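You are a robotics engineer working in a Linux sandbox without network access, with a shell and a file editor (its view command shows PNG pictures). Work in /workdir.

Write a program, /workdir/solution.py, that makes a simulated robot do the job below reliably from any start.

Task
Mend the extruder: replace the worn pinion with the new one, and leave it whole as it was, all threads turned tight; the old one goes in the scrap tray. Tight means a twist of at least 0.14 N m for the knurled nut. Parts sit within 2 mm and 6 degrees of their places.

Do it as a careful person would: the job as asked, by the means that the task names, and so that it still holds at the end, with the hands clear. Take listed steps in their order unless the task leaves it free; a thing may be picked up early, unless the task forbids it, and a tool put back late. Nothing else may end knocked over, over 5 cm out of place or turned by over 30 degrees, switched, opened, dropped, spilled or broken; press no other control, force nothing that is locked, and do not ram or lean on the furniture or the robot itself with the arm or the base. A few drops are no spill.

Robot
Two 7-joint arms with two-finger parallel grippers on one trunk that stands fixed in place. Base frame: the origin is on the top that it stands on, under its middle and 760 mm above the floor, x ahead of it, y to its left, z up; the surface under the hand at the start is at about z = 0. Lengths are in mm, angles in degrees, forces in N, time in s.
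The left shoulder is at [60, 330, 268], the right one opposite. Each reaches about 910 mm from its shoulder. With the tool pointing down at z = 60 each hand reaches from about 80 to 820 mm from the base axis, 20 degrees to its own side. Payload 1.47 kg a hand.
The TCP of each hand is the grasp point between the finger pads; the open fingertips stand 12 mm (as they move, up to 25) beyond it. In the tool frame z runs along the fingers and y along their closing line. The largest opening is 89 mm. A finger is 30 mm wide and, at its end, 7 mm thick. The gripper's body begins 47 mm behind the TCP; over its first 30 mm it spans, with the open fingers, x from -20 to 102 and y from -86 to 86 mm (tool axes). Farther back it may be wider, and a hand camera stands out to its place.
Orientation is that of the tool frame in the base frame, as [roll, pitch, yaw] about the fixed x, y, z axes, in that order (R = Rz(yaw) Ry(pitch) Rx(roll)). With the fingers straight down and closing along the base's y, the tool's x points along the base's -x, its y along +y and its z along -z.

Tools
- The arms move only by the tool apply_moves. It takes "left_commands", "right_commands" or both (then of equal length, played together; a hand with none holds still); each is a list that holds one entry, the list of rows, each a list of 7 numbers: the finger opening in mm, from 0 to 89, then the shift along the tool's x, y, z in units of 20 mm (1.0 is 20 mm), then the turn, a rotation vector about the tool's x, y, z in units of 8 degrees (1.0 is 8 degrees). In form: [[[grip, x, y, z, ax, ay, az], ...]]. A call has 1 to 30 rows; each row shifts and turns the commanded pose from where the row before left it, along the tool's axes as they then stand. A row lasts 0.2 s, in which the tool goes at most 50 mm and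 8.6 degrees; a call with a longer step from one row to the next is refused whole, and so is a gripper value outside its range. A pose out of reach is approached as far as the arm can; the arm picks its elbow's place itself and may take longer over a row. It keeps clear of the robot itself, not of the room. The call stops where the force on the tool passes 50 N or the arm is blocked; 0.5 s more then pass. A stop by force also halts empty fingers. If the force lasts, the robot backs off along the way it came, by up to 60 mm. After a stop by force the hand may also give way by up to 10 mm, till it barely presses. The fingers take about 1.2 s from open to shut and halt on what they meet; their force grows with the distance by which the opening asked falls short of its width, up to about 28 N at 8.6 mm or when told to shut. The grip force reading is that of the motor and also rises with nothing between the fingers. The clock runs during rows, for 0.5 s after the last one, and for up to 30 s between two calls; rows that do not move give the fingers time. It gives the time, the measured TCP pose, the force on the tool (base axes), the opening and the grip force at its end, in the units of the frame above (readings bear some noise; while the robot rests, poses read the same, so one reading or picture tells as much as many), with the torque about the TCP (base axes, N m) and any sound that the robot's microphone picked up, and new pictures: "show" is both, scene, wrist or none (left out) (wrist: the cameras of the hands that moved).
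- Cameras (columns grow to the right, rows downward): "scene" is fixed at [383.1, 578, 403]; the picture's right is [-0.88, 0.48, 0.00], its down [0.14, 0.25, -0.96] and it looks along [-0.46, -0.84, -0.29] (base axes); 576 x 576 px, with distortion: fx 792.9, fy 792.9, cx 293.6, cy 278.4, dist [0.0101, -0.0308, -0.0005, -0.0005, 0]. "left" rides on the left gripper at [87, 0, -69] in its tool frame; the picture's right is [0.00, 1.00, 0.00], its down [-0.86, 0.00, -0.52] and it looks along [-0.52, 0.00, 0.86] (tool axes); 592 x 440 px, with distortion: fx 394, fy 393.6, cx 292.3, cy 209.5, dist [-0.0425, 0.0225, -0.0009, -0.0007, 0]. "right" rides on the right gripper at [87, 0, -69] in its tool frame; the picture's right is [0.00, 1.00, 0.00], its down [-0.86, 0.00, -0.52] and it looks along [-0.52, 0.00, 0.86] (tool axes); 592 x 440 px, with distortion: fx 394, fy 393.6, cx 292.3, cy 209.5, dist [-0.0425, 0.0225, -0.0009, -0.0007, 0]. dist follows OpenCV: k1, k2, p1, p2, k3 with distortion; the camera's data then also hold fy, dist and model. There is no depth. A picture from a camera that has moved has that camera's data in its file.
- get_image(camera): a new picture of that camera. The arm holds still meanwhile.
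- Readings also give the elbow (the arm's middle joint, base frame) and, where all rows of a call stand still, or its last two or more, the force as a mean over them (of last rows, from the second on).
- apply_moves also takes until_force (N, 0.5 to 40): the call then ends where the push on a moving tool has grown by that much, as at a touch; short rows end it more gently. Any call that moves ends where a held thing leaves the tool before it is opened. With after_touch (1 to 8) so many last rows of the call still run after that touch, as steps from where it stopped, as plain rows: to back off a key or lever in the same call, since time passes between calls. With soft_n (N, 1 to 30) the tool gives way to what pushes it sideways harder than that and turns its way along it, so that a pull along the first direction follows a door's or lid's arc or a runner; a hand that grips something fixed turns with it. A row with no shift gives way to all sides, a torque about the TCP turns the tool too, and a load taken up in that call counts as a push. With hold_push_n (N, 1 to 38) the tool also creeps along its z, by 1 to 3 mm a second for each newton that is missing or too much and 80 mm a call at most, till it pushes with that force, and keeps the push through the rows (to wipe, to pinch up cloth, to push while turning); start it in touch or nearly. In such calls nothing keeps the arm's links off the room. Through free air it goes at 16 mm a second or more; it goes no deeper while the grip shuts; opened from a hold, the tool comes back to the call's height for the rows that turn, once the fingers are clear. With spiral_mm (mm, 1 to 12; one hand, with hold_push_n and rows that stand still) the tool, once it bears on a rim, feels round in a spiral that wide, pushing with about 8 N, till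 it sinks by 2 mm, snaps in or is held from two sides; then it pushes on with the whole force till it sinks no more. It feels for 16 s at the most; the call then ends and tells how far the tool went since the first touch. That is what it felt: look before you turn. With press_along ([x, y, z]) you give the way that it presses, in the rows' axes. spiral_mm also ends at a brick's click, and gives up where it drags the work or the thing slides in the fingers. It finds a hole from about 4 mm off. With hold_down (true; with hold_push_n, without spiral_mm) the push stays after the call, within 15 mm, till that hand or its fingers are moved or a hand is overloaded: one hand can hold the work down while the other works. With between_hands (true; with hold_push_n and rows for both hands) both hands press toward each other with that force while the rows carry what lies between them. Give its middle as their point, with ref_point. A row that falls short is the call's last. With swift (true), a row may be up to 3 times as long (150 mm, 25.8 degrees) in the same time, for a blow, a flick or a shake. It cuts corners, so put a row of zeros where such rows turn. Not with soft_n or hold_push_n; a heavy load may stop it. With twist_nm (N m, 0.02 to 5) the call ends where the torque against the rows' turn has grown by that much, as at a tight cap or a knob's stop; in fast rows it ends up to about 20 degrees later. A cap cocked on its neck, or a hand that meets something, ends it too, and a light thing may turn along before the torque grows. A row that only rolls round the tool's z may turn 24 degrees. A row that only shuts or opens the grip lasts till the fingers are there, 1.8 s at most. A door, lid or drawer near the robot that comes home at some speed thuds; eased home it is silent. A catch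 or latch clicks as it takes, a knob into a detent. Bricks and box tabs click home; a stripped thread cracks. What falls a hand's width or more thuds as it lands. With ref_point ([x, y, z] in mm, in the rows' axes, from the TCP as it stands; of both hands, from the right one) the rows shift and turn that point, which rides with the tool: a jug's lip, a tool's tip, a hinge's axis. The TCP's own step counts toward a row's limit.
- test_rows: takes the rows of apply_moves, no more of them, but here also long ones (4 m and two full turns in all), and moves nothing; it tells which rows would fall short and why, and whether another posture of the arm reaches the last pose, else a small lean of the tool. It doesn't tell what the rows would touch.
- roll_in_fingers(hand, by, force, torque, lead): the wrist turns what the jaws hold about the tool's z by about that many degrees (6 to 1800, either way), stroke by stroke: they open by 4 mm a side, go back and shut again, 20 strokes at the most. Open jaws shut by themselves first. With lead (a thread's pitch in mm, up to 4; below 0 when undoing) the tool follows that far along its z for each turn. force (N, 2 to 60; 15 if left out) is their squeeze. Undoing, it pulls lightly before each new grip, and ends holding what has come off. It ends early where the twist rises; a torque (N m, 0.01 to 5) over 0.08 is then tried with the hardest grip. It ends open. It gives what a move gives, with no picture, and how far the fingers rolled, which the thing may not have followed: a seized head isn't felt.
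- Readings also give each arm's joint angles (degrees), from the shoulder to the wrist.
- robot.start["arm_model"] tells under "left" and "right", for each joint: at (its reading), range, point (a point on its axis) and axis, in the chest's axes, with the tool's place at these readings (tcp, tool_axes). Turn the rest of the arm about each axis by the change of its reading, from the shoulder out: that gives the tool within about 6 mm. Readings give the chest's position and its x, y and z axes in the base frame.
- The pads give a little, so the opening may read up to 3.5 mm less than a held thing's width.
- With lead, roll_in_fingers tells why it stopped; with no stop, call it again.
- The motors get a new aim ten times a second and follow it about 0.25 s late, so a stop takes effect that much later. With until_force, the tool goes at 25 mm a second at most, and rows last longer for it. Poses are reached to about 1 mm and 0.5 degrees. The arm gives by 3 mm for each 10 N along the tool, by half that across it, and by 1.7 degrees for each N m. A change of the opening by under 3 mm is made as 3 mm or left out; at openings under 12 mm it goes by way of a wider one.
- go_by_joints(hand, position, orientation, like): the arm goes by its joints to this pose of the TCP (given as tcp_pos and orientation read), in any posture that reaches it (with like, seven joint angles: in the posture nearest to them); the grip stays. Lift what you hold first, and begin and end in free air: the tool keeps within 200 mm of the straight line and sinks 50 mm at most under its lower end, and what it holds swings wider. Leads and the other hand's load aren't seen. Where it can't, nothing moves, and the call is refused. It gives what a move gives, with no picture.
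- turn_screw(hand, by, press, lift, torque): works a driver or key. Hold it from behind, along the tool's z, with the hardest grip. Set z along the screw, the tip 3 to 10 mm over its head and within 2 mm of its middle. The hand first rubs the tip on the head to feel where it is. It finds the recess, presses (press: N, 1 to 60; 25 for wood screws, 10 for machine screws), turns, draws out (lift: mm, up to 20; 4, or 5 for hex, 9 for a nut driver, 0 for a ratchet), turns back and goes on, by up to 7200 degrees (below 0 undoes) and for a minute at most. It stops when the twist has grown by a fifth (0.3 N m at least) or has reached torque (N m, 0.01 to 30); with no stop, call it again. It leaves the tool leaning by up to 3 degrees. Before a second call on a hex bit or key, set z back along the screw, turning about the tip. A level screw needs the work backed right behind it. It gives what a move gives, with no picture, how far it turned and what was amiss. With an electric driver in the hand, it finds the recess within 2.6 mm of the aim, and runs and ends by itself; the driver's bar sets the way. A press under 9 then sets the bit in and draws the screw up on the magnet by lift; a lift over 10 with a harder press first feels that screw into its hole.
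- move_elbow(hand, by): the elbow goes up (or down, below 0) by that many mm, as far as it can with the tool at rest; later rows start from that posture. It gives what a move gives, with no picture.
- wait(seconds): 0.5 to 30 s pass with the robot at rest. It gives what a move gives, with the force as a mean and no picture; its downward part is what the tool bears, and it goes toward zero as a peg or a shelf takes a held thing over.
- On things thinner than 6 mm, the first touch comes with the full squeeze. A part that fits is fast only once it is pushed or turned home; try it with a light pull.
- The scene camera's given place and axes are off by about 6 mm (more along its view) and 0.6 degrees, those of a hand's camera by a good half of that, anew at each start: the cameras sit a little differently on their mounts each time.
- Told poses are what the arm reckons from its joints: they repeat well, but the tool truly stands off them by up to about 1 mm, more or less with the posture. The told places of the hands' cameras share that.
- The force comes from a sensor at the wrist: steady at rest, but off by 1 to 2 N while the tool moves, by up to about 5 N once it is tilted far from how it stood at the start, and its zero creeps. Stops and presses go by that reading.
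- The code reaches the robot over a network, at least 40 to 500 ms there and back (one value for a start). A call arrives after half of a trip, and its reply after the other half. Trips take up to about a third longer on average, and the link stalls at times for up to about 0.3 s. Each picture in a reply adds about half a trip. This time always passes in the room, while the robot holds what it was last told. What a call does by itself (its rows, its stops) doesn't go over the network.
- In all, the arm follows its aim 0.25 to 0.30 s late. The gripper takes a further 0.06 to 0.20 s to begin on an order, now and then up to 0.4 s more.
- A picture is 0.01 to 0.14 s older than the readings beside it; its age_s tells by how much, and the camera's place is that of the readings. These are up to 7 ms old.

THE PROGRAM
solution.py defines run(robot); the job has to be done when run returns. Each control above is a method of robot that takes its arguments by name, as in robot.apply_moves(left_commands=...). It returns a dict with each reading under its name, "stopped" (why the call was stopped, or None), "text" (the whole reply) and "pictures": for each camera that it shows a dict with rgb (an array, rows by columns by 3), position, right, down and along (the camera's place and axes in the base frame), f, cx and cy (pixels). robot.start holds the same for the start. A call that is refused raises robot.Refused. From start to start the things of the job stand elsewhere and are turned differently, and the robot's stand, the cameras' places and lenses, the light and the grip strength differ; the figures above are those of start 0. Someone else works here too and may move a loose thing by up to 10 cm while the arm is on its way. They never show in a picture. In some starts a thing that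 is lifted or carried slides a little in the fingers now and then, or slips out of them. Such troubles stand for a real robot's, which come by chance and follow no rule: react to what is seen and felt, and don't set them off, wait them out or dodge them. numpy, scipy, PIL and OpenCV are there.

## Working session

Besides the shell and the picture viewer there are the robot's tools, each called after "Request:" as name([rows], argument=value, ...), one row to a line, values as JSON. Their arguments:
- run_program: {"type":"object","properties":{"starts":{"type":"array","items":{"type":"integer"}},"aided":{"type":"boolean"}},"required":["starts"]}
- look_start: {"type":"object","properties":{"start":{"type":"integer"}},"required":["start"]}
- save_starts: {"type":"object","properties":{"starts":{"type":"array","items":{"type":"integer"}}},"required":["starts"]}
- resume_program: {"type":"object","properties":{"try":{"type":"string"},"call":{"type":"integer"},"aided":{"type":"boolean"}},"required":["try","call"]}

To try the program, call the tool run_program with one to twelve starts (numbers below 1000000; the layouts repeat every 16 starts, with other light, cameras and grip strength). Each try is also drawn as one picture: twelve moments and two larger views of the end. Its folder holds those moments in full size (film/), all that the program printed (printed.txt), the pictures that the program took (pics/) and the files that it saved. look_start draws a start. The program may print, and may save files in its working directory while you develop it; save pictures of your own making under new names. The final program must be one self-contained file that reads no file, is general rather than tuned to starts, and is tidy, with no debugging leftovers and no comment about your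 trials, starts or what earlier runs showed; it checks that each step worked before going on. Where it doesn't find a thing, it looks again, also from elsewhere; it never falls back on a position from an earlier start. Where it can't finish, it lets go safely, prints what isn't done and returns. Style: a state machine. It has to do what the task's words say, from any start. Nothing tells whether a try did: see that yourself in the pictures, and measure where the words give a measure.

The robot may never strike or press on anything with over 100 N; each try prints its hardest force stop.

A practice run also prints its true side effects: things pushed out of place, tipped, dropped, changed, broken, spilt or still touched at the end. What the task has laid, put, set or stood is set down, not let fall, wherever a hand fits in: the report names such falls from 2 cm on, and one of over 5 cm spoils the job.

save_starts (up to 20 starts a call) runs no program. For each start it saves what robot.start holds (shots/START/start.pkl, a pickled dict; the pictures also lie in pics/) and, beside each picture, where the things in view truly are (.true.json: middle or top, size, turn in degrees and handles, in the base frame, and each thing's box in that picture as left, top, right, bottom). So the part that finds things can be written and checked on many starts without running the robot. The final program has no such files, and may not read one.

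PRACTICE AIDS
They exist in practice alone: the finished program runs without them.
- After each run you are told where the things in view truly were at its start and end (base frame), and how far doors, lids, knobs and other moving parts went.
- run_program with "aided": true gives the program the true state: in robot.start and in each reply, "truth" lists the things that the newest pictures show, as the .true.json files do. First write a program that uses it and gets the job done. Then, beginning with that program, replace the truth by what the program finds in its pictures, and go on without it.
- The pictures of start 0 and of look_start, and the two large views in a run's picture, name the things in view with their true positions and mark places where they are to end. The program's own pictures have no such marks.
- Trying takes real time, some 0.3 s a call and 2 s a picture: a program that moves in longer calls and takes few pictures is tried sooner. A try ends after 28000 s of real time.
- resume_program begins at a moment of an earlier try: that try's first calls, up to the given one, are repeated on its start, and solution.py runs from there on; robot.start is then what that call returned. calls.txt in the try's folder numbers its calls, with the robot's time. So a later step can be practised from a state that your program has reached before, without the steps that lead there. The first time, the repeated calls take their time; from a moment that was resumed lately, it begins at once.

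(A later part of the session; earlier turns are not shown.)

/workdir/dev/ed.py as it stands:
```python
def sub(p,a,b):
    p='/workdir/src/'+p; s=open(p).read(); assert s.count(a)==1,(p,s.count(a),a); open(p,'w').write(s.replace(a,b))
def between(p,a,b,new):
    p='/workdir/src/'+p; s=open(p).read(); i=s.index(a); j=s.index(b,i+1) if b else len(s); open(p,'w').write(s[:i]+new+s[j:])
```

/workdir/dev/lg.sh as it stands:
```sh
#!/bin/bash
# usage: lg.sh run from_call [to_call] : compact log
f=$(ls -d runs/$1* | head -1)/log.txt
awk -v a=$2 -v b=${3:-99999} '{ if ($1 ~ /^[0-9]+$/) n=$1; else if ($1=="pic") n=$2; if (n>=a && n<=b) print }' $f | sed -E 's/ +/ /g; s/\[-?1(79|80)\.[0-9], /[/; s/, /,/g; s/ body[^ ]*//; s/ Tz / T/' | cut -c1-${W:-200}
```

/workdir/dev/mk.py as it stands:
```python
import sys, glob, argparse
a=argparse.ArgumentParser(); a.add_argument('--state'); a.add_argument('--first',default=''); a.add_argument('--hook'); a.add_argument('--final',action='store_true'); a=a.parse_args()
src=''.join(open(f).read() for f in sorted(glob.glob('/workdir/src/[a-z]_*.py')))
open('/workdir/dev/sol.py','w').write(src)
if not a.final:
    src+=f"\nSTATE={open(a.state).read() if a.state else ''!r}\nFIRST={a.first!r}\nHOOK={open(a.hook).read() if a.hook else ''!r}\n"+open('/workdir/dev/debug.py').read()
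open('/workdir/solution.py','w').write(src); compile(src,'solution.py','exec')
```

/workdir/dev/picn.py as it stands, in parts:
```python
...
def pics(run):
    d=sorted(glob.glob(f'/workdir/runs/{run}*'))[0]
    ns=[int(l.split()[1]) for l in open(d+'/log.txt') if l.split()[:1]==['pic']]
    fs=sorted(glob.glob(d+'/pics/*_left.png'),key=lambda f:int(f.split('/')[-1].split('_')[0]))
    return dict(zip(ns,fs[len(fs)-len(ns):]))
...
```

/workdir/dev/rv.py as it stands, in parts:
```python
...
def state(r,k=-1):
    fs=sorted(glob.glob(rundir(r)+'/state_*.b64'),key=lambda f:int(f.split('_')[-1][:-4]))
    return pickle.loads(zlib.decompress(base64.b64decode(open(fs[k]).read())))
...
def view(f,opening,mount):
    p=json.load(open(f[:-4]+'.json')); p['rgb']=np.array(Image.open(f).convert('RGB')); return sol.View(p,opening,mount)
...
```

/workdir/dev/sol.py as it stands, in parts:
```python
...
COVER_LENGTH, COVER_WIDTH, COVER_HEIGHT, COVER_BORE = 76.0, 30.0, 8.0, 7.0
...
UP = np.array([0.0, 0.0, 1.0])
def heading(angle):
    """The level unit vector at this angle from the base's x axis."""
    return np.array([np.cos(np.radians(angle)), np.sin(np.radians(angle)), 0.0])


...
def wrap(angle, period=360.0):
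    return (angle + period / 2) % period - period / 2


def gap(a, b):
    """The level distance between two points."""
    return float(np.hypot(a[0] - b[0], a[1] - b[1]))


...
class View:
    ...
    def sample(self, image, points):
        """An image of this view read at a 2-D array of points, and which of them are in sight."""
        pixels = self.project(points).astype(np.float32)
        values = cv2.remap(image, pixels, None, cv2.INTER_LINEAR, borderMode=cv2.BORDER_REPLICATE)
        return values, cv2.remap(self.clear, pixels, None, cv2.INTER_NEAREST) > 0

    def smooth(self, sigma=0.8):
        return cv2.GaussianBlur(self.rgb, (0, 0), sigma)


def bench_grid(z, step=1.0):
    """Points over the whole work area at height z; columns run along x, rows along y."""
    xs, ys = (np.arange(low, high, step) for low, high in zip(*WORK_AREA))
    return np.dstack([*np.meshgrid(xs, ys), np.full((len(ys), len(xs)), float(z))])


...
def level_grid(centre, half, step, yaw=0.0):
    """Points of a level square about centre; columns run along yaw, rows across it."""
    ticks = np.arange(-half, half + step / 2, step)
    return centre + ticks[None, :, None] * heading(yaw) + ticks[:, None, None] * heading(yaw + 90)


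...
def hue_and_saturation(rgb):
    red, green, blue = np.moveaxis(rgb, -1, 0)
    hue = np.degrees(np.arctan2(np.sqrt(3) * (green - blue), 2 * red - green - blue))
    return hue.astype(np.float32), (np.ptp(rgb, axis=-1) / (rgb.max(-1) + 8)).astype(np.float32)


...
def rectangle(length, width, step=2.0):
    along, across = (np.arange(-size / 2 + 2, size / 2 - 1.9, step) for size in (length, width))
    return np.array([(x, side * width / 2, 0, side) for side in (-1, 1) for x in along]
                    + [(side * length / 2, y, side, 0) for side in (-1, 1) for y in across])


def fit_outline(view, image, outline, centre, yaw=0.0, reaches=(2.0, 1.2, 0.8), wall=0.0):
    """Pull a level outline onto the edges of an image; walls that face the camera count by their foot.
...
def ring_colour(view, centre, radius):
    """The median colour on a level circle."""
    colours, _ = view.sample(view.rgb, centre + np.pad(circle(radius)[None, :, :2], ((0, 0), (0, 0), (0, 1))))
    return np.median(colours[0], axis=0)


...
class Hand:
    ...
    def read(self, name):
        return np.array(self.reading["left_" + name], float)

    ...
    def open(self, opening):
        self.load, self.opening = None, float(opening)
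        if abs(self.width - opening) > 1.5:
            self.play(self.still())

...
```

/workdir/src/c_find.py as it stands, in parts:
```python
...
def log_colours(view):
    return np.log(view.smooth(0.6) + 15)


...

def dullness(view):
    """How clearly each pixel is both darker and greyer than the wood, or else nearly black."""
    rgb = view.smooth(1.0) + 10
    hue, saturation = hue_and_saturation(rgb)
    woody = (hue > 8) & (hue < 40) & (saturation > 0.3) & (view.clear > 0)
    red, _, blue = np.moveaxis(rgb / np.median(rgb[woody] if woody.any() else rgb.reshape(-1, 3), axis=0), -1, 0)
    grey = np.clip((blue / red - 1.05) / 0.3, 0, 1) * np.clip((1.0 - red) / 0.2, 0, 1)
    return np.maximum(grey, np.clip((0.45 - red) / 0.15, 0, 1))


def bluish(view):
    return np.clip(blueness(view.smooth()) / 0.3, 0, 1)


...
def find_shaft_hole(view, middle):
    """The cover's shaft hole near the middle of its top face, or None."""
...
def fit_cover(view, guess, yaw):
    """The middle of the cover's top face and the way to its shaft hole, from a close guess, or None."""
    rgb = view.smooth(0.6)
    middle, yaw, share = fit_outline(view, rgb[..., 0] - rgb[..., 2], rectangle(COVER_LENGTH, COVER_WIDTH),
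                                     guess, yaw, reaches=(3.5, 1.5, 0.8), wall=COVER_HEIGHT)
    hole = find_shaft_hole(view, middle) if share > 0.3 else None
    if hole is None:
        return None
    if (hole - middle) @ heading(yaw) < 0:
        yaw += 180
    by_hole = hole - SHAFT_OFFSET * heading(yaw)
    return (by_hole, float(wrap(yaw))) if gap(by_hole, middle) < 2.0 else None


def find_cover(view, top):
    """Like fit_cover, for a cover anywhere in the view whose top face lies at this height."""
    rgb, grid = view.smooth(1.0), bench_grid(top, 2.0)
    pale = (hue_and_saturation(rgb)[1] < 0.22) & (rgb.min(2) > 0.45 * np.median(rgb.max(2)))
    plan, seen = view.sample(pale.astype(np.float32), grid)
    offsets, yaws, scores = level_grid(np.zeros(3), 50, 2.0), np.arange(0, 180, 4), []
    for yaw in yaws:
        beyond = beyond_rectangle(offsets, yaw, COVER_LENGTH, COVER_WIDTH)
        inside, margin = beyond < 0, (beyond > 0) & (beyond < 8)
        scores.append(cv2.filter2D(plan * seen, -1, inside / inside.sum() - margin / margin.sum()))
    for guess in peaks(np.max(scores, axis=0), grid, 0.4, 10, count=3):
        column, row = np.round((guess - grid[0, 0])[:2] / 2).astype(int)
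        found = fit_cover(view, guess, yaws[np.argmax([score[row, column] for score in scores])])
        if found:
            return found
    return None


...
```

View /tmp/m.png

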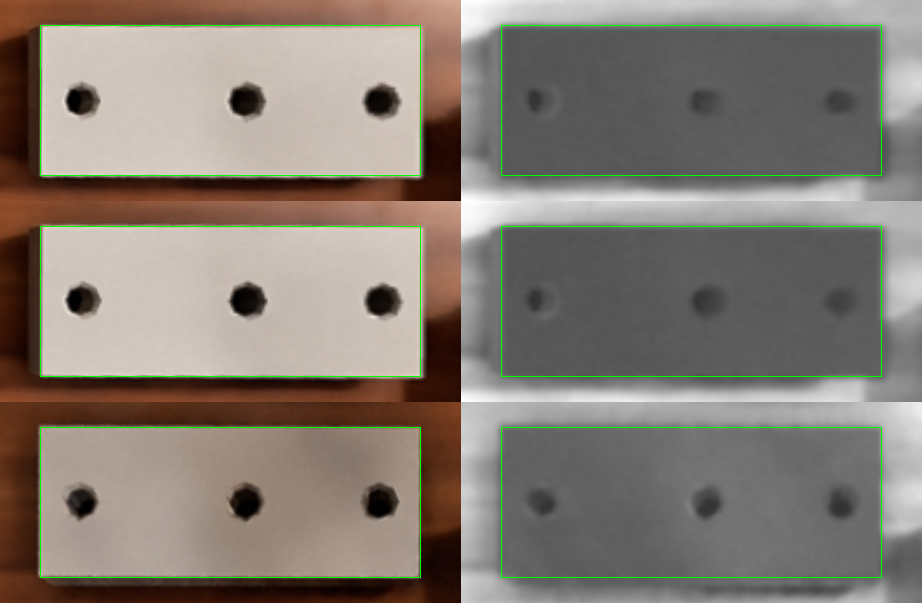

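```bash
cd /workdir; cat > dev/t_cov.py <<'E'
import sys,re; sys.path.insert(0,'/workdir/dev')
from rv import *; import sol; from sol import *; from picn import pics
def cases(pat='0[12][0-9]*_start*'):
    for d in sorted(glob.glob('/workdir/runs/'+pat)):
        r=d.split('/')[-1]
        try: L=open(d+'/log.txt').read().split('\n'); m=state(r)['mount']; P=pics(r)
        except Exception: continue
        w=89; seen=set()
        for i,l in enumerate(L):
            q=re.search(r' w ([\d.]+)',l)
            if q: w=float(q.group(1))
            if l.split()[:1]==['pic'] and 'sight <cover' in L[i+1] and 'cover[' in l:
                n=int(l.split()[1]); t=re.search(r'cover(\[[^\]]*\])(-?\d+)/(\d+)',l)
                g=re.search(r'<cover \[([^\]]*)\] (-?[\d.]+)',L[i+1]); p=np.array(g.group(1).split(),float)+8*UP
                key=(tuple(p.round(-1)),L[i-1].split(']')[0][-12:-8], 'True' in L[i+1])
                if key in seen: continue
                seen.add(key)
                yield r,n,view(P[n],w,m),p,float(g.group(2)),float(t.group(2)),'True' in L[i+1]
if __name__=='__main__':
    R=[]
    for r,n,v,p,yaw,tyaw,ok in cases():
        rgb=v.smooth(0.6); out=[]
        g=p+np.array([1.0,-1.0,0]); y0=yaw+1.5
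        for im,wall in ((rgb[...,0]-rgb[...,2],8),(rgb[...,2],0),(np.log(rgb[...,2]+15),0),(np.log(rgb[...,2]+15),8),(hue_and_saturation(rgb)[1],8)):
            mid,y,share=fit_outline(v,im,rectangle(76,30),g,y0,reaches=(3.5,1.5,0.8),wall=wall)
            out.append((share,abs(wrap(y-tyaw,180)),gap(mid,p)))
        R.append(out)
        if out[0][0]<0.4 or out[1][0]<0.5 or out[1][1]>1.2: print(r,n,p,ok,' | '.join('%.2f %.1f %.1f'%o for o in out))
    R=np.array(R); np.set_printoptions(precision=2); print(len(R)); print('share pct',np.percentile(R[...,0],[0,5,50],axis=0)); print('yaw',np.percentile(R[...,1],[50,95,100],axis=0)); print('gap',np.percentile(R[...,2],[50,95,100],axis=0))
E
time python3 dev/t_cov.py
```

```text
021_start115 412 [ 156.7 -123.2    8. ] False 0.38 2.2 2.1 | 0.28 2.0 1.9 | 0.29 3.3 1.2 | 0.32 3.3 1.3 | 0.32 2.9 0.2
021_start115 520 [132.7 -22.7  76. ] True 0.71 0.0 0.7 | 0.27 0.3 2.3 | 0.23 5.7 4.1 | 0.82 0.1 0.7 | 0.80 0.1 0.6
021_start115 591 [132.5 -22.2  76. ] True 0.48 0.5 0.7 | 0.48 0.7 2.8 | 0.23 0.7 2.4 | 0.61 0.6 0.6 | 0.57 0.5 0.8
023_start132 367 [131.6 -23.2  76. ] True 0.42 0.0 0.2 | 0.47 0.0 0.1 | 0.40 0.1 0.1 | 0.48 0.1 0.1 | 0.42 0.1 0.2
023_start132 497 [131.7 -22.6 106.3] True 0.44 0.4 0.3 | 0.46 0.4 0.3 | 0.25 0.3 0.5 | 0.46 0.5 0.4 | 0.43 0.4 0.3
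023_start132 669 [131.6 -21.9  76. ] True 0.55 0.1 0.7 | 0.08 1.5 0.4 | 0.26 0.1 0.1 | 0.64 0.1 0.9 | 0.60 0.2 0.9
023_start133 171 [132.5 -23.3  76. ] True 0.48 0.1 0.2 | 0.45 0.0 0.2 | 0.15 0.9 1.6 | 0.45 0.0 0.2 | 0.50 0.1 0.3
023_start133 235 [ 169.1 -129.8    8. ] True 0.52 0.1 0.1 | 0.48 0.1 0.1 | 0.48 0.1 0.1 | 0.48 0.1 0.0 | 0.50 0.2 0.2
023_start133 240 [132.5 -24.  107.2] True 0.41 0.2 0.2 | 0.41 0.2 0.2 | 0.17 0.3 2.0 | 0.39 0.2 0.2 | 0.40 0.2 0.2
023_start133 324 [132.9 -23.1  76. ] True 0.76 0.0 0.7 | 0.19 4.1 1.5 | 0.24 6.9 1.9 | 0.81 0.1 0.6 | 0.79 0.2 0.7
023_start140 173 [132.8  26.9  76. ] True 0.40 0.5 0.6 | 0.00 0.2 2.8 | 0.00 0.0 2.6 | 0.54 0.2 0.2 | 0.48 0.2 0.3
023_start140 239 [132.8  26.9 106.2] True 0.44 0.2 0.6 | 0.22 0.5 2.5 | 0.22 1.1 2.1 | 0.61 0.1 0.8 | 0.55 0.1 0.8
023_start140 320 [132.7  27.1  76. ] True 0.75 0.1 0.7 | 0.25 4.2 1.7 | 0.26 4.2 1.4 | 0.79 0.1 0.7 | 0.80 0.0 0.7
024_start129 241 [132.2 -23.8 106.4] True 0.40 0.3 0.2 | 0.36 0.3 0.1 | 0.42 0.4 0.1 | 0.35 0.4 0.2 | 0.37 0.3 0.3
024_start129 321 [133.2 -23.9  76. ] True 0.71 0.3 0.8 | 0.25 0.1 1.6 | 0.47 0.0 4.4 | 0.79 0.3 0.7 | 0.76 0.3 0.8
024_start129 412 [132.8 -22.8  76. ] True 0.56 0.4 0.5 | 0.29 1.2 2.7 | 0.35 1.8 3.0 | 0.60 0.5 0.5 | 0.61 0.6 0.5
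024_start134 172 [132.5 -23.2  76. ] True 0.47 0.0 0.2 | 0.45 0.5 0.0 | 0.51 0.0 0.2 | 0.44 0.3 0.1 | 0.34 1.6 0.7
024_start134 347 [132.5 -23.4  76. ] True 0.78 0.4 0.7 | 0.33 0.5 1.9 | 0.63 0.5 2.9 | 0.81 0.5 0.7 | 0.83 0.5 0.8
024_start134 458 [132.5 -23.1  76. ] True 0.54 0.4 1.3 | 0.33 0.3 2.7 | 0.31 0.9 2.9 | 0.62 0.3 0.6 | 0.62 0.3 1.5
024_start135 347 [134.6 -21.4  76. ] True 0.47 0.3 0.6 | 0.47 0.1 0.3 | 0.53 0.2 0.3 | 0.45 0.2 0.4 | 0.52 0.3 0.5
024_start135 413 [134.8 -20.2 106.3] True 0.40 0.4 0.5 | 0.46 0.4 0.4 | 0.44 0.4 0.5 | 0.48 0.4 0.5 | 0.49 0.5 0.5
024_start135 434 [133.2 -20.9 105.5] True 0.55 0.5 0.3 | 0.49 0.5 0.3 | 0.48 0.5 0.3 | 0.46 0.5 0.3 | 0.55 0.6 0.3
024_start135 518 [133.4 -22.2  76. ] True 0.74 0.2 0.7 | 0.41 0.3 2.4 | 0.28 7.4 4.7 | 0.80 0.2 0.7 | 0.76 0.2 0.7
024_start135 598 [133.3 -22.2  76. ] True 0.64 0.1 0.8 | 0.41 0.2 2.7 | 0.34 0.2 2.9 | 0.68 0.2 0.7 | 0.66 0.1 0.7
024_start136 265 [ 170.9 -118.7    8. ] False 0.16 0.2 0.8 | 1.00 0.4 0.3 | 0.95 0.5 0.3 | 0.95 0.5 0.5 | 1.00 0.4 0.5
024_start136 461 [170.9 -91.4   8. ] False 0.20 2.2 2.1 | 0.25 1.8 1.4 | 0.25 1.8 1.3 | 0.25 1.8 1.3 | 0.16 2.2 1.5
024_start136 466 [132.5 -22.3 105. ] False 0.25 1.8 1.6 | 0.29 2.0 1.9 | 0.28 1.5 2.0 | 0.30 2.1 1.5 | 0.29 2.1 1.7
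024_start136 499 [ 170.8 -145.7    8. ] False 0.33 0.1 0.9 | 1.00 0.3 0.0 | 1.00 0.3 0.1 | 1.00 0.3 0.1 | 1.00 0.2 0.1
024_start136 620 [ 171.1 -145.4    8. ] True 0.37 0.2 0.2 | 0.51 0.1 0.2 | 0.51 0.1 0.2 | 0.51 0.1 0.2 | 0.56 0.2 0.2
138
share pct [[0.16 0.   0.   0.25 0.16]
 [0.4  0.27 0.17 0.44 0.41]
 [0.75 0.97 0.86 0.82 0.85]]
yaw [[0.25 0.27 0.3  0.26 0.26]
 [0.69 0.78 1.89 0.63 0.7 ]
 [2.23 4.18 7.41 3.29 2.85]]
gap [[0.57 0.48 0.71 0.57 0.59]
 [1.7  2.77 3.4  1.49 1.52]
 [3.83 3.46 4.68 3.61 3.88]]
real	0m6.317s
user	0m6.360s
sys	0m0.068s
```

```bash
cd /workdir; W=210 dev/lg.sh 024_start136 440 503 | grep -v '^ choose'; W=210 dev/lg.sh 021_start115 405 415 | grep -v '^ choose'
```

```text
 440 840.1 2 [201.6,-90.8,93.8] [0.1,180.0] F [-0.2,-0.2,-0.1] T0.0 w 41.9 J7 -123.6 
 pic 441 pinion[132,-20,59]82/0 cover[171,-119,4]-91/0 knurle[198,38,7]47/0 knurle[201,-23,7]16/0 wornp[38,-149,13]-91/0 scrap[36,-149,11]-93/0
 sight <cover [171.3 -91.3 0. ] 89.4 hold [ 0.1 -0.3 22.9]> -> False
 443 842.4 T1 2 [201.6,-91.0,93.9] [0.4,180.0] F [0.0,-0.4,-0.5] T-0.01 w 41.9 J7 -123.2 
 444 849.2 30 [152.9,-127.6,88.7] [-9.0,38.1] F [0.3,-0.2,-0.2] T0.0 w 41.9 J7 93.2 {'until_force': 7} 
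 445 850.7 3 [148.5,-130.5,87.8] [-9.9,60.2] F [0.0,-0.5,-0.4] T0.0 w 41.9 J7 116.3 {'until_force': 7} 
 446 852.0 2 [148.7,-130.3,86.9] [-10.3,59.7] F [0.2,-0.7,-0.2] T0.01 w 41.9 J7 116.2 
 pic 447 pinion[132,-20,59]82/0 cover[171,-119,4]-91/0 knurle[198,38,7]47/0 knurle[201,-23,7]16/0 wornp[38,-149,13]-91/0 scrap[36,-149,11]-93/0
 sight <cover [171.5 -91.6 0. ] 89.1 hold [ 0.1 -0.3 22.9]> -> True
 449 859.0 T1 27 [186.7,-65.1,120.6] [-0.1,-120.0] F [-0.2,0.0,-0.5] T-0.01 w 41.9 J7 -44.2 
 450 861.0 6 [186.6,-65.5,93.7] [-0.1,-119.9] F [0.0,-0.5,-0.2] T-0.01 w 41.9 J7 -54.9 {'until_force': 7} 
 pic 451 pinion[132,-20,59]82/0 cover[171,-119,4]-91/0 knurle[198,38,7]47/0 knurle[201,-23,7]16/0 wornp[38,-149,13]-91/0 scrap[36,-149,11]-93/0
 sight <cover [171.1 -91.6 0. ] 90.8 hold [ 0.1 -0.3 22.9]> -> True
 inspect <cover [171.3 -91.6 0. ] 90.8 hold [ 0.1 -0.3 22.9]> [171.3 -91.3 0. ] -> True
 find <cover [171.3 -91.6 0. ] 90.8 hold [ 0.1 -0.3 22.9]> -> None
 453 864.3 T1 8 [171.5,-91.4,130.3] [0.1,-89.3] F [-0.2,-0.3,-0.3] T0.0 w 41.9 J7 -18.1 
 454 867.0 9 [171.8,-91.8,85.9] [0.1,-89.3] F [0.2,-0.5,-0.2] T-0.01 w 41.9 J7 -28.7 {'until_force': 7} 
 pic 455 pinion[132,-20,59]82/0 cover[171,-119,4]-91/0 knurle[198,38,7]47/0 knurle[201,-23,7]16/0 wornp[38,-149,13]-91/0 scrap[36,-149,11]-93/0
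 sight <cover [171. -91.1 0. ] 89.6 hold [ 0.1 -0.3 22.9]> -> True
 456 869.8 7 [171.0,-91.1,52.0] [-0.1,-90.4] F [-0.1,-1.2,-0.4] T0.0 w 41.9 J7 -34.6 {'until_force': 7} 
 pic 457 pinion[132,-20,59]82/0 cover[171,-119,4]-91/0 knurle[198,38,7]47/0 knurle[201,-23,7]16/0 wornp[38,-149,13]-91/0 scrap[36,-149,11]-93/0
 sight <cover [171.3 -91.4 0. ] 89.4 hold [ 0.1 -0.3 22.9]> -> True
 458 871.5 2 [171.1,-90.6,45.1] [-0.1,-90.3] F [0.1,-0.4,-0.4] T0.0 w 41.9 J7 -35.6 {'until_force': 7} 
 459 874.0 8 [171.8,-91.8,27.1] [0.2,-90.8] F [1.4,-0.9,0.7] T-0.01 w 41.6 J7 -39.0 {'until_force': 4.0} 
 460 876.3 1 [171.0,-91.7,26.5] [0.2,-90.9] F [0.2,-0.6,-0.1] T0.0 w 30.0 J7 -39.0 
 close_on <cover [171.3 -91.4 0. ] 89.4 hold [-0.3 -0. 22.5]> P([171.3 -91.4 26.5] -91 0) 42.00 -> True
 pic 461 pinion[132,-20,59]82/0 cover[170,-119,4]-90/0 knurle[198,38,7]47/0 knurle[201,-23,7]16/0 wornp[38,-149,13]-91/0 scrap[36,-149,11]-93/0
 sight <cover [170.9 -91.4 0. ] 89.4 hold [-0.3 -0. 22.5]> -> False
 check_hold <cover [170.9 -91.4 0. ] 89.4 hold [-0.3 -0. 22.5]> -> 0.00
 462 878.4 3 [171.2,-91.6,38.2] [0.2,-90.9] F [-0.2,-0.4,-0.6] T-0.01 w 30.0 J7 -38.1 
 pick <cover [170.9 -91.4 0. ] 89.4 hold [-0.3 -0. 22.5]> -> P([171.3 -91.4 26.5] -91 0)
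 464 881.2 T1 8 [131.9,-22.2,130.4] [-0.1,-89.5] F [0.2,-0.4,-0.4] T-0.01 w 30.0 J7 7.6 
 465 882.5 2 [132.5,-22.5,123.5] [-0.1,-89.5] F [-0.1,-0.1,-0.7] T-0.01 w 30.0 J7 7.1 {'until_force': 7} 
 pic 466 pinion[132,-20,59]82/0 cover[133,-50,101]-89/0 knurle[198,38,7]47/0 knurle[201,-23,7]16/0 wornp[38,-149,13]-91/0 scrap[36,-149,11]-93/0
 sight <cover [132.5 -22.3 97. ] 90.8 hold [-0.3 -0. 22.5]> -> False
 check_hold <cover [132.5 -22.3 97. ] 90.8 hold [-0.3 -0. 22.5]> -> 0.00
 467 884.6 3 [131.6,-22.3,114.2] [-0.1,-89.5] F [0.5,-0.4,-0.3] T0.0 w 30.0 J7 6.4 {'until_force': 7} 
 468 886.7 19 [132.3,-22.9,110.3] [-0.1,-89.5] F [0.2,0.1,0.8] T-0.01 w 30.0 J7 6.5 {'until_force': 3.0} stopped in row 6 (left hand): the force on the tool changed by as much as was asked; the commanded pose n
 469 896.9 3 [130.5,-27.6,99.6] [0.6,-88.7] F [0.5,-0.8,0.8] T0.0 w 30.0 J7 4.4 {'hold_push_n': 6,'spiral_mm': 4} {'the left tool went since the first touch': [-1.1,-4.1,-10.6]} stopped in row 3 (left hand): it
 470 898.8 5 [130.6,-28.0,125.6] [0.8,-88.7] F [-0.4,-0.3,-0.9] T-0.01 w 30.0 J7 6.1 
 slide_on <cover [132.5 -22.3 97. ] 90.8 hold [-0.3 -0. 22.5]> [132.1 -22.2 68. ] 84.00 -89.56 -> False
 472 901.3 T1 6 [171.2,-118.3,130.1] [-0.1,-90.0] F [0.3,-0.1,-0.5] T-0.01 w 30.0 J7 -26.5 
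 473 906.1 20 [171.0,-117.7,36.4] [0.0,-90.0] F [0.1,-0.3,-0.6] T-0.01 w 30.0 J7 -38.4 {'until_force': 7} 
 474 908.7 12 [170.9,-118.8,26.6] [0.0,-90.0] F [0.0,-0.7,0.2] T-0.01 w 30.0 J7 -39.4 {'until_force': 3.0} stopped in row 9 (left hand): the force on the tool changed by as much as was asked; the commanded pose
 475 910.1 1 [170.9,-118.7,26.6] [0.0,-89.9] F [-0.1,-0.6,-0.3] T-0.01 w 41.6 J7 -39.4 
 476 912.0 5 [170.5,-118.0,86.5] [-0.1,-90.0] F [-0.1,-0.1,-0.6] T-0.01 w 41.6 J7 -31.2 
 lower <cover [ 170.9 -118.5 0. ] 90.3 hold [-0.3 -0. 22.5]> P([ 171. -118.3 26.5] -90 0) [P([130.6 -28. 130. ] -89 -1) P([ 171. -118.3 130. ] -90 0) P([ 171. -118.3 61.5] -90 0)] 42.00 -> None
 pic 477 pinion[132,-19,59]82/0 cover[171,-146,4]-90/0 knurle[198,38,7]47/0 knurle[201,-23,7]16/0 wornp[38,-149,13]-91/0 scrap[36,-149,11]-93/0
 sight <cover [ 170.9 -118.5 0. ] 90.3 hold [-0.3 -0. 22.5]> -> False
 479 915.5 T1 8 [171.2,-60.8,205.8] [-20.0,-90.0] F [0.3,-0.8,-0.5] T-0.03 w 41.6 J7 5.0 
 pic 480 pinion[132,-19,59]82/0 cover[171,-146,4]-90/0 knurle[198,38,7]47/0 knurle[201,-23,7]16/0 wornp[38,-149,13]-91/0 scrap[36,-149,11]-93/0
 482 917.7 T1 2 [171.2,-60.8,205.8] [-20.0,-90.0] F [0.3,-0.9,-0.3] T-0.04 w 41.6 J7 5.0 
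 483 923.6 25 [170.4,-115.2,93.3] [0.1,-90.1] F [-0.1,-1.0,0.0] T-0.01 w 41.6 J7 -31.0 {'until_force': 7} 
 484 924.9 2 [172.1,-114.7,94.5] [0.0,-90.1] F [-0.3,-0.6,-0.2] T-0.02 w 41.6 J7 -31.1 
 pic 485 pinion[132,-19,59]82/0 cover[171,-146,4]-90/0 knurle[198,38,7]47/0 knurle[201,-23,7]16/0 wornp[38,-149,13]-91/0 scrap[36,-149,11]-93/0
 sight <cover [ 170.9 -145.6 0. ] 90.3 hold [-0.3 -0. 22.5]> -> False
 487 930.6 T1 19 [197.3,-161.0,94.9] [0.1,150.0] F [0.1,-0.6,-0.6] T-0.02 w 41.6 J7 -146.6 
 pic 488 pinion[132,-19,59]82/0 cover[171,-146,4]-90/0 knurle[198,38,7]47/0 knurle[201,-23,7]16/0 wornp[38,-149,13]-91/0 scrap[36,-149,11]-93/0
 sight <cover [ 170.9 -145.6 0. ] 90.3 hold [-0.3 -0. 22.5]> -> True
 490 938.5 T1 30 [150.8,-161.6,139.4] [-0.1,0.1] F [0.1,-0.4,-0.4] T-0.02 w 41.6 J7 55.3 
 491 940.4 5 [144.1,-161.4,139.8] [0.0,30.0] F [0.0,-0.7,-0.2] T-0.01 w 41.6 J7 82.1 
 492 943.2 10 [144.9,-160.9,93.8] [0.1,30.4] F [-0.3,-0.7,-0.7] T-0.01 w 41.6 J7 79.2 {'until_force': 7} 
 pic 493 pinion[132,-19,59]82/0 cover[171,-146,4]-90/0 knurle[198,38,7]47/0 knurle[201,-23,7]16/0 wornp[38,-149,13]-91/0 scrap[36,-149,11]-93/0
 sight <cover [ 170.9 -145.9 0. ] 90.4 hold [-0.3 -0. 22.5]> -> True
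 inspect <cover [ 170.9 -145.8 0. ] 90.4 hold [-0.3 -0. 22.5]> [ 170.9 -145.6 0. ] -> True
 find <cover [ 170.9 -145.8 0. ] 90.4 hold [-0.3 -0. 22.5]> -> None
 495 948.9 T1 20 [171.1,-144.9,139.9] [0.1,-89.8] F [-0.1,-0.6,-0.1] T-0.01 w 41.6 J7 -26.1 
 496 951.9 11 [171.4,-146.0,86.3] [0.1,-89.7] F [-0.1,-0.3,-0.3] T-0.01 w 41.6 J7 -30.9 {'until_force': 7} 
 pic 497 pinion[132,-19,59]82/0 cover[171,-146,4]-90/0 knurle[198,38,7]47/0 knurle[201,-23,7]16/0 wornp[38,-149,13]-91/0 scrap[36,-149,11]-93/0
 sight <cover [ 170.8 -145.7 0. ] 90.1 hold [-0.3 -0. 22.5]> -> True
 498 954.8 7 [170.6,-146.5,52.9] [0.1,-89.6] F [0.1,-0.4,-0.1] T0.0 w 41.6 J7 -35.1 {'until_force': 7} 
 pic 499 pinion[132,-19,59]82/0 cover[171,-146,4]-90/0 knurle[198,38,7]47/0 knurle[201,-23,7]16/0 wornp[38,-149,13]-91/0 scrap[36,-149,11]-93/0
 sight <cover [ 170.8 -145.7 0. ] 90.1 hold [-0.3 -0. 22.5]> -> False
 501 958.5 T1 9 [170.0,-87.3,204.7] [-20.2,-90.2] F [0.2,-0.8,-0.3] T-0.03 w 41.6 J7 2.6 
 pic 502 pinion[132,-19,59]82/0 cover[171,-146,4]-90/0 knurle[198,38,7]47/0 knurle[201,-23,7]16/0 wornp[38,-149,13]-91/0 scrap[36,-149,11]-93/0
 405 542.8 3 [131.1,-19.9,83.2] [-0.5,-90.2] F [1.6,0.0,0.2] T-0.01 w 16.0 J7 -14.0 {'hold_push_n': 6,'spiral_mm': 4} {'the left tool went since the first touch': [-1.3,0.1,0.1]} stopped in row 3 (left hand): i
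 slide_on <new pinion [131.6 -21. 50. ] -0.7 hold [ 0.9 -0.2 24.6]> [132. -20.1 50. ] 72.20 -90.40 -> True
 406 544.3 1 [131.0,-19.9,83.2] [-0.5,-90.2] F [0.2,-0.2,0.0] T-0.01 w 21.9 J7 -13.9 
 407 546.1 5 [130.9,-19.8,133.8] [-0.4,-90.2] F [0.1,-0.4,-0.2] T-0.01 w 21.9 J7 -17.3 
 on_fit_pinion -> State.FIT_COVER
== on_fit_cover call 407 t 546.1
 408 547.5 1 [130.9,-19.7,133.5] [-0.4,-90.2] F [0.1,-0.4,0.0] T-0.02 w 42.0 J7 -17.3 
 410 549.0 T1 2 [130.9,-19.7,133.5] [-0.4,-90.2] F [0.1,-0.4,-0.1] T-0.01 w 42.0 J7 -17.3 
 411 555.7 29 [155.7,-122.9,86.4] [-0.2,-119.9] F [0.1,-0.4,0.1] T-0.01 w 42.0 J7 -37.8 {'until_force': 7} 
 pic 412 pinion[131,-20,59]-154/0 cover[135,-174,4]-119/0 knurle[179,54,7]109/0 knurle[203,-24,7]18/0 wornp[30,-118,13]-90/0 scrap[30,-118,11]12/0
 sight <cover [ 156.7 -123.2 0. ] 60.2 hold [-0.9 -0.1 23.6]> -> False
 414 559.1 T1 8 [185.0,-72.9,206.3] [-20.0,-120.0] F [0.1,-0.3,0.4] T-0.02 w 42.0 J7 -72.4 
 pic 415 pinion[131,-20,59]-154/0 cover[135,-174,4]-119/0 knurle[179,54,7]109/0 knurle[203,-24,7]18/0 wornp[30,-118,13]-90/0 scrap[30,-118,11]12/0
```

```bash
cd /workdir; cat > /tmp/t.py <<'E'
import sys; sys.path.insert(0,'/workdir/dev')
from t_cov import *
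np.set_printoptions(precision=2)
R=[]
for r,n,v,p,yaw,tyaw,ok in cases():
    if not ok: continue
    hole=p+3*heading(yaw)
    f=ring_colour(v,hole,8)+10
    rgb=v.smooth(1.0)+10
    hue,sat=hue_and_saturation(rgb); woody=(hue>8)&(hue<40)&(sat>0.3)&(v.clear>0)
    w=np.median(rgb[woody],0)
    R.append([hue_and_saturation(f-10)[1], f[2]/f[0], *(f/w), (f/w)[2]/(f/w)[0], (f-10).min()/np.median((rgb-10).max(2)), woody.mean()])
R=np.array(R); print('sat b/r  f/w(3)  rel  bright woody'); print(np.percentile(R,[0,2,10,50,90,98,100],axis=0))
E
python3 /tmp/t.py
```

```text
sat b/r  f/w(3)  rel  bright woody
[[0.   0.8  0.62 0.96 1.47 2.07 0.56 0.37]
 [0.   0.88 0.97 1.44 2.21 2.12 1.02 0.39]
 [0.01 0.9  1.1  1.65 2.56 2.25 1.14 0.41]
 [0.04 0.96 1.26 1.96 3.05 2.48 1.3  0.5 ]
 [0.1  1.02 1.49 2.55 4.31 2.88 1.49 0.63]
 [0.13 1.04 1.57 2.7  4.72 3.07 1.6  0.69]
 [0.2  1.07 1.66 2.78 4.87 3.18 1.83 0.73]]
```

```bash
cd /workdir; cat > /tmp/e.py <<'E'
import sys; sys.path.insert(0,'/workdir/dev')
from ed import *
between('src/c_find.py','def dullness(view):','def bluish(view):','''def over_wood(view):
    """The red and the blue of each pixel, as multiples of the wood's."""
    rgb = view.smooth(1.0) + 10
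    hue, saturation = hue_and_saturation(rgb)
    woody = (hue > 8) & (hue < 40) & (saturation > 0.3) & (view.clear > 0)
    wood = np.median(rgb[woody] if woody.any() else rgb.reshape(-1, 3), axis=0)
    return rgb[..., 0] / wood[0], rgb[..., 2] / wood[2]


def dullness(view):
    """How clearly each pixel is both darker and greyer than the wood, or else nearly black."""
    red, blue = over_wood(view)
    grey = np.clip((blue / red - 1.05) / 0.3, 0, 1) * np.clip((1.0 - red) / 0.2, 0, 1)
    return np.maximum(grey, np.clip((0.45 - red) / 0.15, 0, 1))


def paleness(view):
    red, blue = over_wood(view)
    return (blue > np.maximum(1.7 * red, 1.1)).astype(np.float32)


''')
sub('src/c_find.py','''    rgb = view.smooth(0.6)
    middle, yaw, share = fit_outline(view, rgb[..., 0] - rgb[..., 2], rectangle(COVER_LENGTH, COVER_WIDTH),
                                     guess, yaw, reaches=(3.5, 1.5, 0.8), wall=COVER_HEIGHT)
    hole = find_shaft_hole(view, middle) if share > 0.3 else None
''','''    middle, yaw, share = fit_outline(view, log_colours(view)[..., 2], rectangle(COVER_LENGTH, COVER_WIDTH),
                                     guess, yaw, reaches=(3.5, 1.5, 0.8), wall=COVER_HEIGHT)
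    pale, seen = view.sample(paleness(view), level_grid(middle, 36, 2, yaw)[12:-12])
    hole = find_shaft_hole(view, middle) if share > 0.3 and (pale * seen).sum() > 0.75 * seen.sum() else None
''')
sub('src/c_find.py','''    rgb, grid = view.smooth(1.0), bench_grid(top, 2.0)
    pale = (hue_and_saturation(rgb)[1] < 0.22) & (rgb.min(2) > 0.45 * np.median(rgb.max(2)))
    plan, seen = view.sample(pale.astype(np.float32), grid)
''','''    grid = bench_grid(top, 2.0)
    plan, seen = view.sample(paleness(view), grid)
''')
sub('src/c_find.py','grid, 0.4, 10, count=3)','grid, 0.4, 20, count=3)')
E
cat dev/ed.py; python3 /tmp/e.py; python3 dev/mk.py; cat > /tmp/t.py <<'E'
import sys; sys.path.insert(0,'/workdir/dev')
from t_cov import *
np.set_printoptions(precision=2)
R=[];fp=0
for r,n,v,p,yaw,tyaw,ok in cases():
    def ps(mid):
        pale, seen = v.sample(paleness(v), level_grid(mid, 36, 2, yaw)[12:-12]); return (pale*seen).sum()/seen.sum()
    f=fit_cover(v,p+(1,-1,0),yaw+1.5); g=find_cover(v,p[2])
    off=[fit_cover(v,p+d*heading(yaw),yaw+t) for d in (27,33,-27,-33) for t in (0,)]
    R.append([ps(p),max(ps(p+27*heading(yaw)),ps(p-27*heading(yaw)))])
    if not f or not g or any(off) or gap(f[0],g[0])>0.7 or abs(wrap(f[1]-yaw))>2 or R[-1][0]<0.8: print(r,n,p,ok,np.array(R[-1]),f and f[0],g and g[0],[o[0] for o in off if o])
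print(np.percentile(R,[0,2,10,50,90,98,100],axis=0))
E
python3 /tmp/t.py
```

```text
def sub(p,a,b):
    p='/workdir/src/'+p; s=open(p).read(); assert s.count(a)==1,(p,s.count(a),a); open(p,'w').write(s.replace(a,b))
def between(p,a,b,new):
    p='/workdir/src/'+p; s=open(p).read(); i=s.index(a); j=s.index(b,i+1) if b else len(s); open(p,'w').write(s[:i]+new+s[j:])Traceback (most recent call last):
  File "/tmp/e.py", line 3, in <module>
    between('src/c_find.py','def dullness(view):','def bluish(view):','''def over_wood(view):
    ~~~~~~~^^^^^^^^^^^^^^^^^^^^^^^^^^^^^^^^^^^^^^^^^^^^^^^^^^^^^^^^^^^^^^^^^^^^^^^^^^^^^^^^^^
        """The red and the blue of each pixel, as multiples of the wood's."""
        ^^^^^^^^^^^^^^^^^^^^^^^^^^^^^^^^^^^^^^^^^^^^^^^^^^^^^^^^^^^^^^^^^^^^^
    ...<18 lines>...
    
    
    ''')
    ^^^^
  File "/workdir/dev/ed.py", line 4, in between
    p='/workdir/src/'+p; s=open(p).read(); i=s.index(a); j=s.index(b,i+1) if b else len(s); open(p,'w').write(s[:i]+new+s[j:])
                           ~~~~^^^
FileNotFoundError: [Errno 2] No such file or directory: '/workdir/src/src/c_find.py'
Traceback (most recent call last):
  File "/tmp/t.py", line 10, in <module>
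    R.append([ps(p),max(ps(p+27*heading(yaw)),ps(p-27*heading(yaw)))])
              ~~^^^
  File "/tmp/t.py", line 7, in ps
    pale, seen = v.sample(paleness(v), level_grid(mid, 36, 2, yaw)[12:-12]); return (pale*seen).sum()/seen.sum()
                          ^^^^^^^^
NameError: name 'paleness' is not defined. Did you mean: 'blueness'?
```

```bash
cd /workdir; sed -i "s#'src/#'#" /tmp/e.py; python3 /tmp/e.py; python3 dev/mk.py; time python3 /tmp/t.py
```

```text
018_start97 164 [131.9 -24.   76. ] True [0.97 0.74] [131.91 -24.02  76.  ] [131.91 -24.02  76.  ] [array([131.6 ,   3.58,  76.  ])]
019_start97 40 [ 272.8 -157.9    8. ] True [0.97 0.84] [ 272.82 -157.98    8.  ] [ 272.81 -157.98    8.  ] [array([ 246.2 , -157.59,    8.  ]), array([ 240.13, -157.5 ,    8.  ])]
019_start97 83 [ 272.7 -158.     8. ] True [0.97 0.87] [ 272.68 -157.93    8.  ] [ 272.67 -157.93    8.  ] [array([ 246.06, -157.55,    8.  ]), array([ 240.05, -157.53,    8.  ])]
019_start97 85 [ 272.8 -158.2    8. ] True [0.97 0.91] [ 272.75 -158.19    8.  ] [ 272.75 -158.19    8.  ] [array([ 246.01, -158.02,    8.  ]), array([ 240.01, -158.02,    8.  ])]
019_start97 270 [131.7 -22.4  76. ] True [0.9  0.91] [131.67 -22.39  76.  ] None []
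021_start115 193 [ 156.7 -123.2    8. ] True [0.97 0.98] None [ 156.8  -123.28    8.  ] [array([ 170.17, -100.09,    8.  ]), array([173.24, -94.54,   8.  ])]
021_start115 412 [ 156.7 -123.2    8. ] False [0.56 0.71] None [ 135.29 -174.48    8.  ] []
021_start116 195 [181.3  83.7   8. ] False [0.99 0.7 ] None None []
021_start126 162 [131.8 -22.9  76. ] True [0.98 0.73] [131.87 -22.85  76.  ] [131.7  -21.74  76.  ] []
021_start126 399 [132.5 -22.8  76. ] False [0.96 0.73] None None []
021_start126 404 [132.  -22.6  76. ] True [0.94 0.9 ] [132.04 -22.63  76.  ] None []
023_start130 166 [ 131.4 -123.9   76. ] True [0.99 0.76] [ 131.41 -123.89   76.  ] [ 131.41 -123.89   76.  ] [array([132.2 , -95.78,  76.  ])]
023_start130 260 [175.1  40.2   8. ] True [0.87 0.77] [175.09  40.2    8.  ] [175.06  40.19   8.  ] [array([149.14,  39.95,   8.  ])]
023_start130 265 [ 130.5 -123.9  105.5] True [0.97 0.61] [ 130.53 -123.86  105.5 ] None []
023_start132 376 [172.8  76.2   8. ] True [0.98 0.8 ] [172.74  76.29   8.  ] [172.71  76.29   8.  ] [array([146.  ,  76.11,   8.  ]), array([139.89,  76.21,   8.  ])]
023_start132 486 [173.   76.3   8. ] True [0.98 0.81] [173.18  76.34   8.  ] [173.17  76.35   8.  ] [array([146.35,  76.21,   8.  ]), array([140.35,  76.34,   8.  ])]
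023_start132 577 [132.1 -22.3  76. ] True [0.97 0.75] [132.17 -22.35  76.  ] [132.16 -22.33  76.  ] [array([131.24,   4.44,  76.  ])]
023_start133 180 [ 168.7 -130.     8. ] True [0.97 0.98] [ 168.72 -130.01    8.  ] [ 168.73 -130.03    8.  ] [array([ 175.63, -104.14,    8.  ]), array([177.2 , -98.34,   8.  ])]
023_start133 229 [ 168.7 -129.9    8. ] True [0.98 0.98] [ 168.66 -129.86    8.  ] [ 168.61 -129.86    8.  ] [array([ 175.63, -104.  ,    8.  ]), array([177.19, -98.2 ,   8.  ])]
023_start133 231 [ 168.7 -129.5    8. ] True [0.97 0.98] [ 168.77 -129.57    8.  ] [ 168.77 -129.56    8.  ] [array([176.98, -98.54,   8.  ])]
023_start133 235 [ 169.1 -129.8    8. ] True [0.97 0.98] [ 169.14 -129.8     8.  ] None []
023_start133 246 [132.  -22.9  76. ] True [0.98 0.75] [132.04 -22.94  76.  ] [132.04 -22.94  76.  ] [array([131.8,   4.7,  76. ])]
023_start140 320 [132.7  27.1  76. ] True [0.98 0.75] [132.64  27.12  76.  ] [132.64  27.13  76.  ] [array([132.06,  53.88,  76.  ])]
024_start128 169 [131.5 -73.7  76. ] True [0.99 0.75] [131.47 -73.67  76.  ] [131.47 -73.67  76.  ] [array([131.9, -46.1,  76. ])]
024_start135 518 [133.4 -22.2  76. ] True [0.97 0.76] [133.39 -22.22  76.  ] [133.38 -22.21  76.  ] [array([133.05,   4.45,  76.  ])]
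024_start136 182 [132.2 -22.4  76. ] True [0.98 0.76] [132.24 -22.45  76.  ] [132.24 -22.44  76.  ] [array([132.32, -49.79,  76.  ]), array([132.39, -55.81,  76.  ])]
024_start136 206 [ 171.2 -118.3    8. ] False [0.97 0.8 ] [ 170.79 -118.63    8.  ] [ 170.75 -118.7     8.  ] [array([171.33, -91.69,   8.  ])]
024_start136 265 [ 170.9 -118.7    8. ] False [0.97 0.8 ] [ 170.89 -118.07    8.  ] [ 170.9  -118.08    8.  ] [array([171.39, -91.54,   8.  ])]
024_start136 282 [ 171.  -118.5    8. ] False [0.97 0.79] [ 171.04 -118.12    8.  ] [ 171.01 -118.56    8.  ] [array([171.62, -91.56,   8.  ])]
024_start136 299 [ 171.  -118.6    8. ] False [0.96 0.8 ] [ 170.77 -118.43    8.  ] [ 170.85 -118.73    8.  ] [array([171.35, -91.7 ,   8.  ])]
024_start136 420 [ 171.1 -118.6    8. ] False [0.97 0.76] [ 171.03 -118.77    8.  ] [ 171.02 -118.77    8.  ] [array([ 170.62, -145.34,    8.  ])]
024_start136 441 [171.3 -91.3   8. ] False [0.68 0.97] None [ 170.71 -118.32    8.  ] [array([ 170.71, -118.33,    8.  ])]
024_start136 447 [171.5 -91.6   8. ] True [0.7  0.98] None [ 170.86 -118.62    8.  ] [array([ 170.86, -118.63,    8.  ])]
024_start136 451 [171.1 -91.6   8. ] True [0.71 0.97] None [ 170.74 -118.51    8.  ] [array([ 170.73, -118.51,    8.  ])]
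024_start136 455 [171.  -91.1   8. ] True [0.74 0.96] [171.27 -91.38   8.  ] [ 170.82 -118.62    8.  ] [array([ 170.82, -118.62,    8.  ])]
024_start136 461 [170.9 -91.4   8. ] False [0.78 0.95] None [ 170.65 -119.24    8.  ] [array([ 170.65, -119.25,    8.  ])]
024_start136 466 [132.5 -22.3 105. ] False [0.7  0.96] None [132.97 -50.18 105.  ] [array([132.97, -50.19, 105.  ])]
024_start136 485 [ 170.9 -145.6    8. ] False [0.97 0.77] [ 170.98 -145.84    8.  ] [ 170.98 -145.84    8.  ] [array([ 171.05, -172.72,    8.  ]), array([ 171.1 , -178.59,    8.  ])]
024_start136 497 [ 170.8 -145.7    8. ] True [0.97 0.71] None [ 170.92 -145.68    8.  ] []
024_start136 507 [ 170.9 -146.     8. ] True [0.97 0.77] [ 170.94 -145.99    8.  ] [ 170.93 -146.      8.  ] [array([ 170.95, -172.7 ,    8.  ]), array([ 170.96, -178.58,    8.  ])]
024_start136 552 [ 170.9 -145.7    8. ] False [0.97 0.71] [ 170.8  -146.14    8.  ] None []
024_start136 616 [ 171.1 -145.3    8. ] True [0.96 0.76] [ 171.13 -145.27    8.  ] [ 171.13 -145.27    8.  ] [array([ 170.86, -118.23,    8.  ])]
024_start136 709 [132.7 -22.4  76. ] True [0.97 0.83] [132.73 -22.42  76.  ] [132.71 -22.43  76.  ] [array([132.58,  10.25,  76.  ])]
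[[0.56 0.59]
 [0.7  0.61]
 [0.93 0.63]
 [0.97 0.73]
 [0.99 0.88]
 [0.99 0.98]
 [0.99 0.98]]
real	1m26.771s
user	1m26.461s
sys	0m0.159s
```

```bash
cd /workdir; cat > /tmp/t.py <<'E'
import sys; sys.path.insert(0,'/workdir/dev')
from t_cov import *
np.set_printoptions(precision=2)
ims=[]
want={('021_start115',193),('021_start116',195),('021_start126',399),('024_start136',497),('024_start136',709),('019_start97',270),('023_start130',265),('024_start136',552)}
for r,n,v,p,yaw,tyaw,ok in cases():
    if (r,n) not in want: continue
    mid,y,share=fit_outline(v,log_colours(v)[...,2],rectangle(76,30),p+(1,-1,0),yaw+1.5,reaches=(3.5,1.5,0.8),wall=8)
    print(r,n,p,yaw,mid,y,share,find_shaft_hole(v,mid))
    G=level_grid(p,46,0.2,yaw)[130:-130]
    a,s=v.sample(v.rgb,G); b,_=v.sample(log_colours(v)[...,2],G)
    b=np.dstack([np.clip((b-3)*100,0,255)]*3)*s[...,None]
    for im in (a,b):
        cv2.rectangle(im,(230-190,100-75),(230+190,100+75),(0,255,0),1)
    cv2.putText(a,f'{r} {n}',(2,12),0,0.4,(255,255,0))
    ims.append(np.hstack([a,b]))
Image.fromarray(np.vstack(ims).astype(np.uint8)).resize((700,int(201*len(ims)*700/922))).save('/tmp/m.png')
E
python3 /tmp/t.py
```

```text
019_start97 270 [131.7 -22.4  76. ] 89.5 [131.95 -22.16  76.  ] 89.07846260626754 0.7156862745098039 [131.72 -19.39  76.  ]
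021_start115 193 [ 156.7 -123.2    8. ] 60.2 [ 158.2  -120.81    8.  ] 60.22222901614594 0.8823529411764706 [ 158.15 -120.57    8.  ]
021_start116 195 [181.3  83.7   8. ] 225.1 [181.72  84.45   8.  ] 225.15981162405222 1.0 [193.72  72.45   8.  ]
021_start126 399 [132.5 -22.8  76. ] 88.8 [132.48 -22.35  76.  ] 88.82180707048421 0.5980392156862745 [120.48 -29.85  76.  ]
023_start130 265 [ 130.5 -123.9  105.5] 90.1 [ 130.58 -124.02  105.5 ] 90.02118194819242 0.4117647058823529 [ 130.53 -120.86  105.5 ]
024_start136 497 [ 170.8 -145.7    8. ] 90.1 [ 170.71 -143.23    8.  ] 90.32961929677208 0.8725490196078431 [ 170.81 -142.69    8.  ]
024_start136 552 [ 170.9 -145.7    8. ] 90.4 [ 170.65 -144.49    8.  ] 90.27891152902919 0.7254901960784313 [ 170.79 -143.14    8.  ]
024_start136 709 [132.7 -22.4  76. ] 89.2 [132.13 -22.5   76.  ] 89.34945348366483 0.7156862745098039 [132.76 -19.42  76.  ]
```

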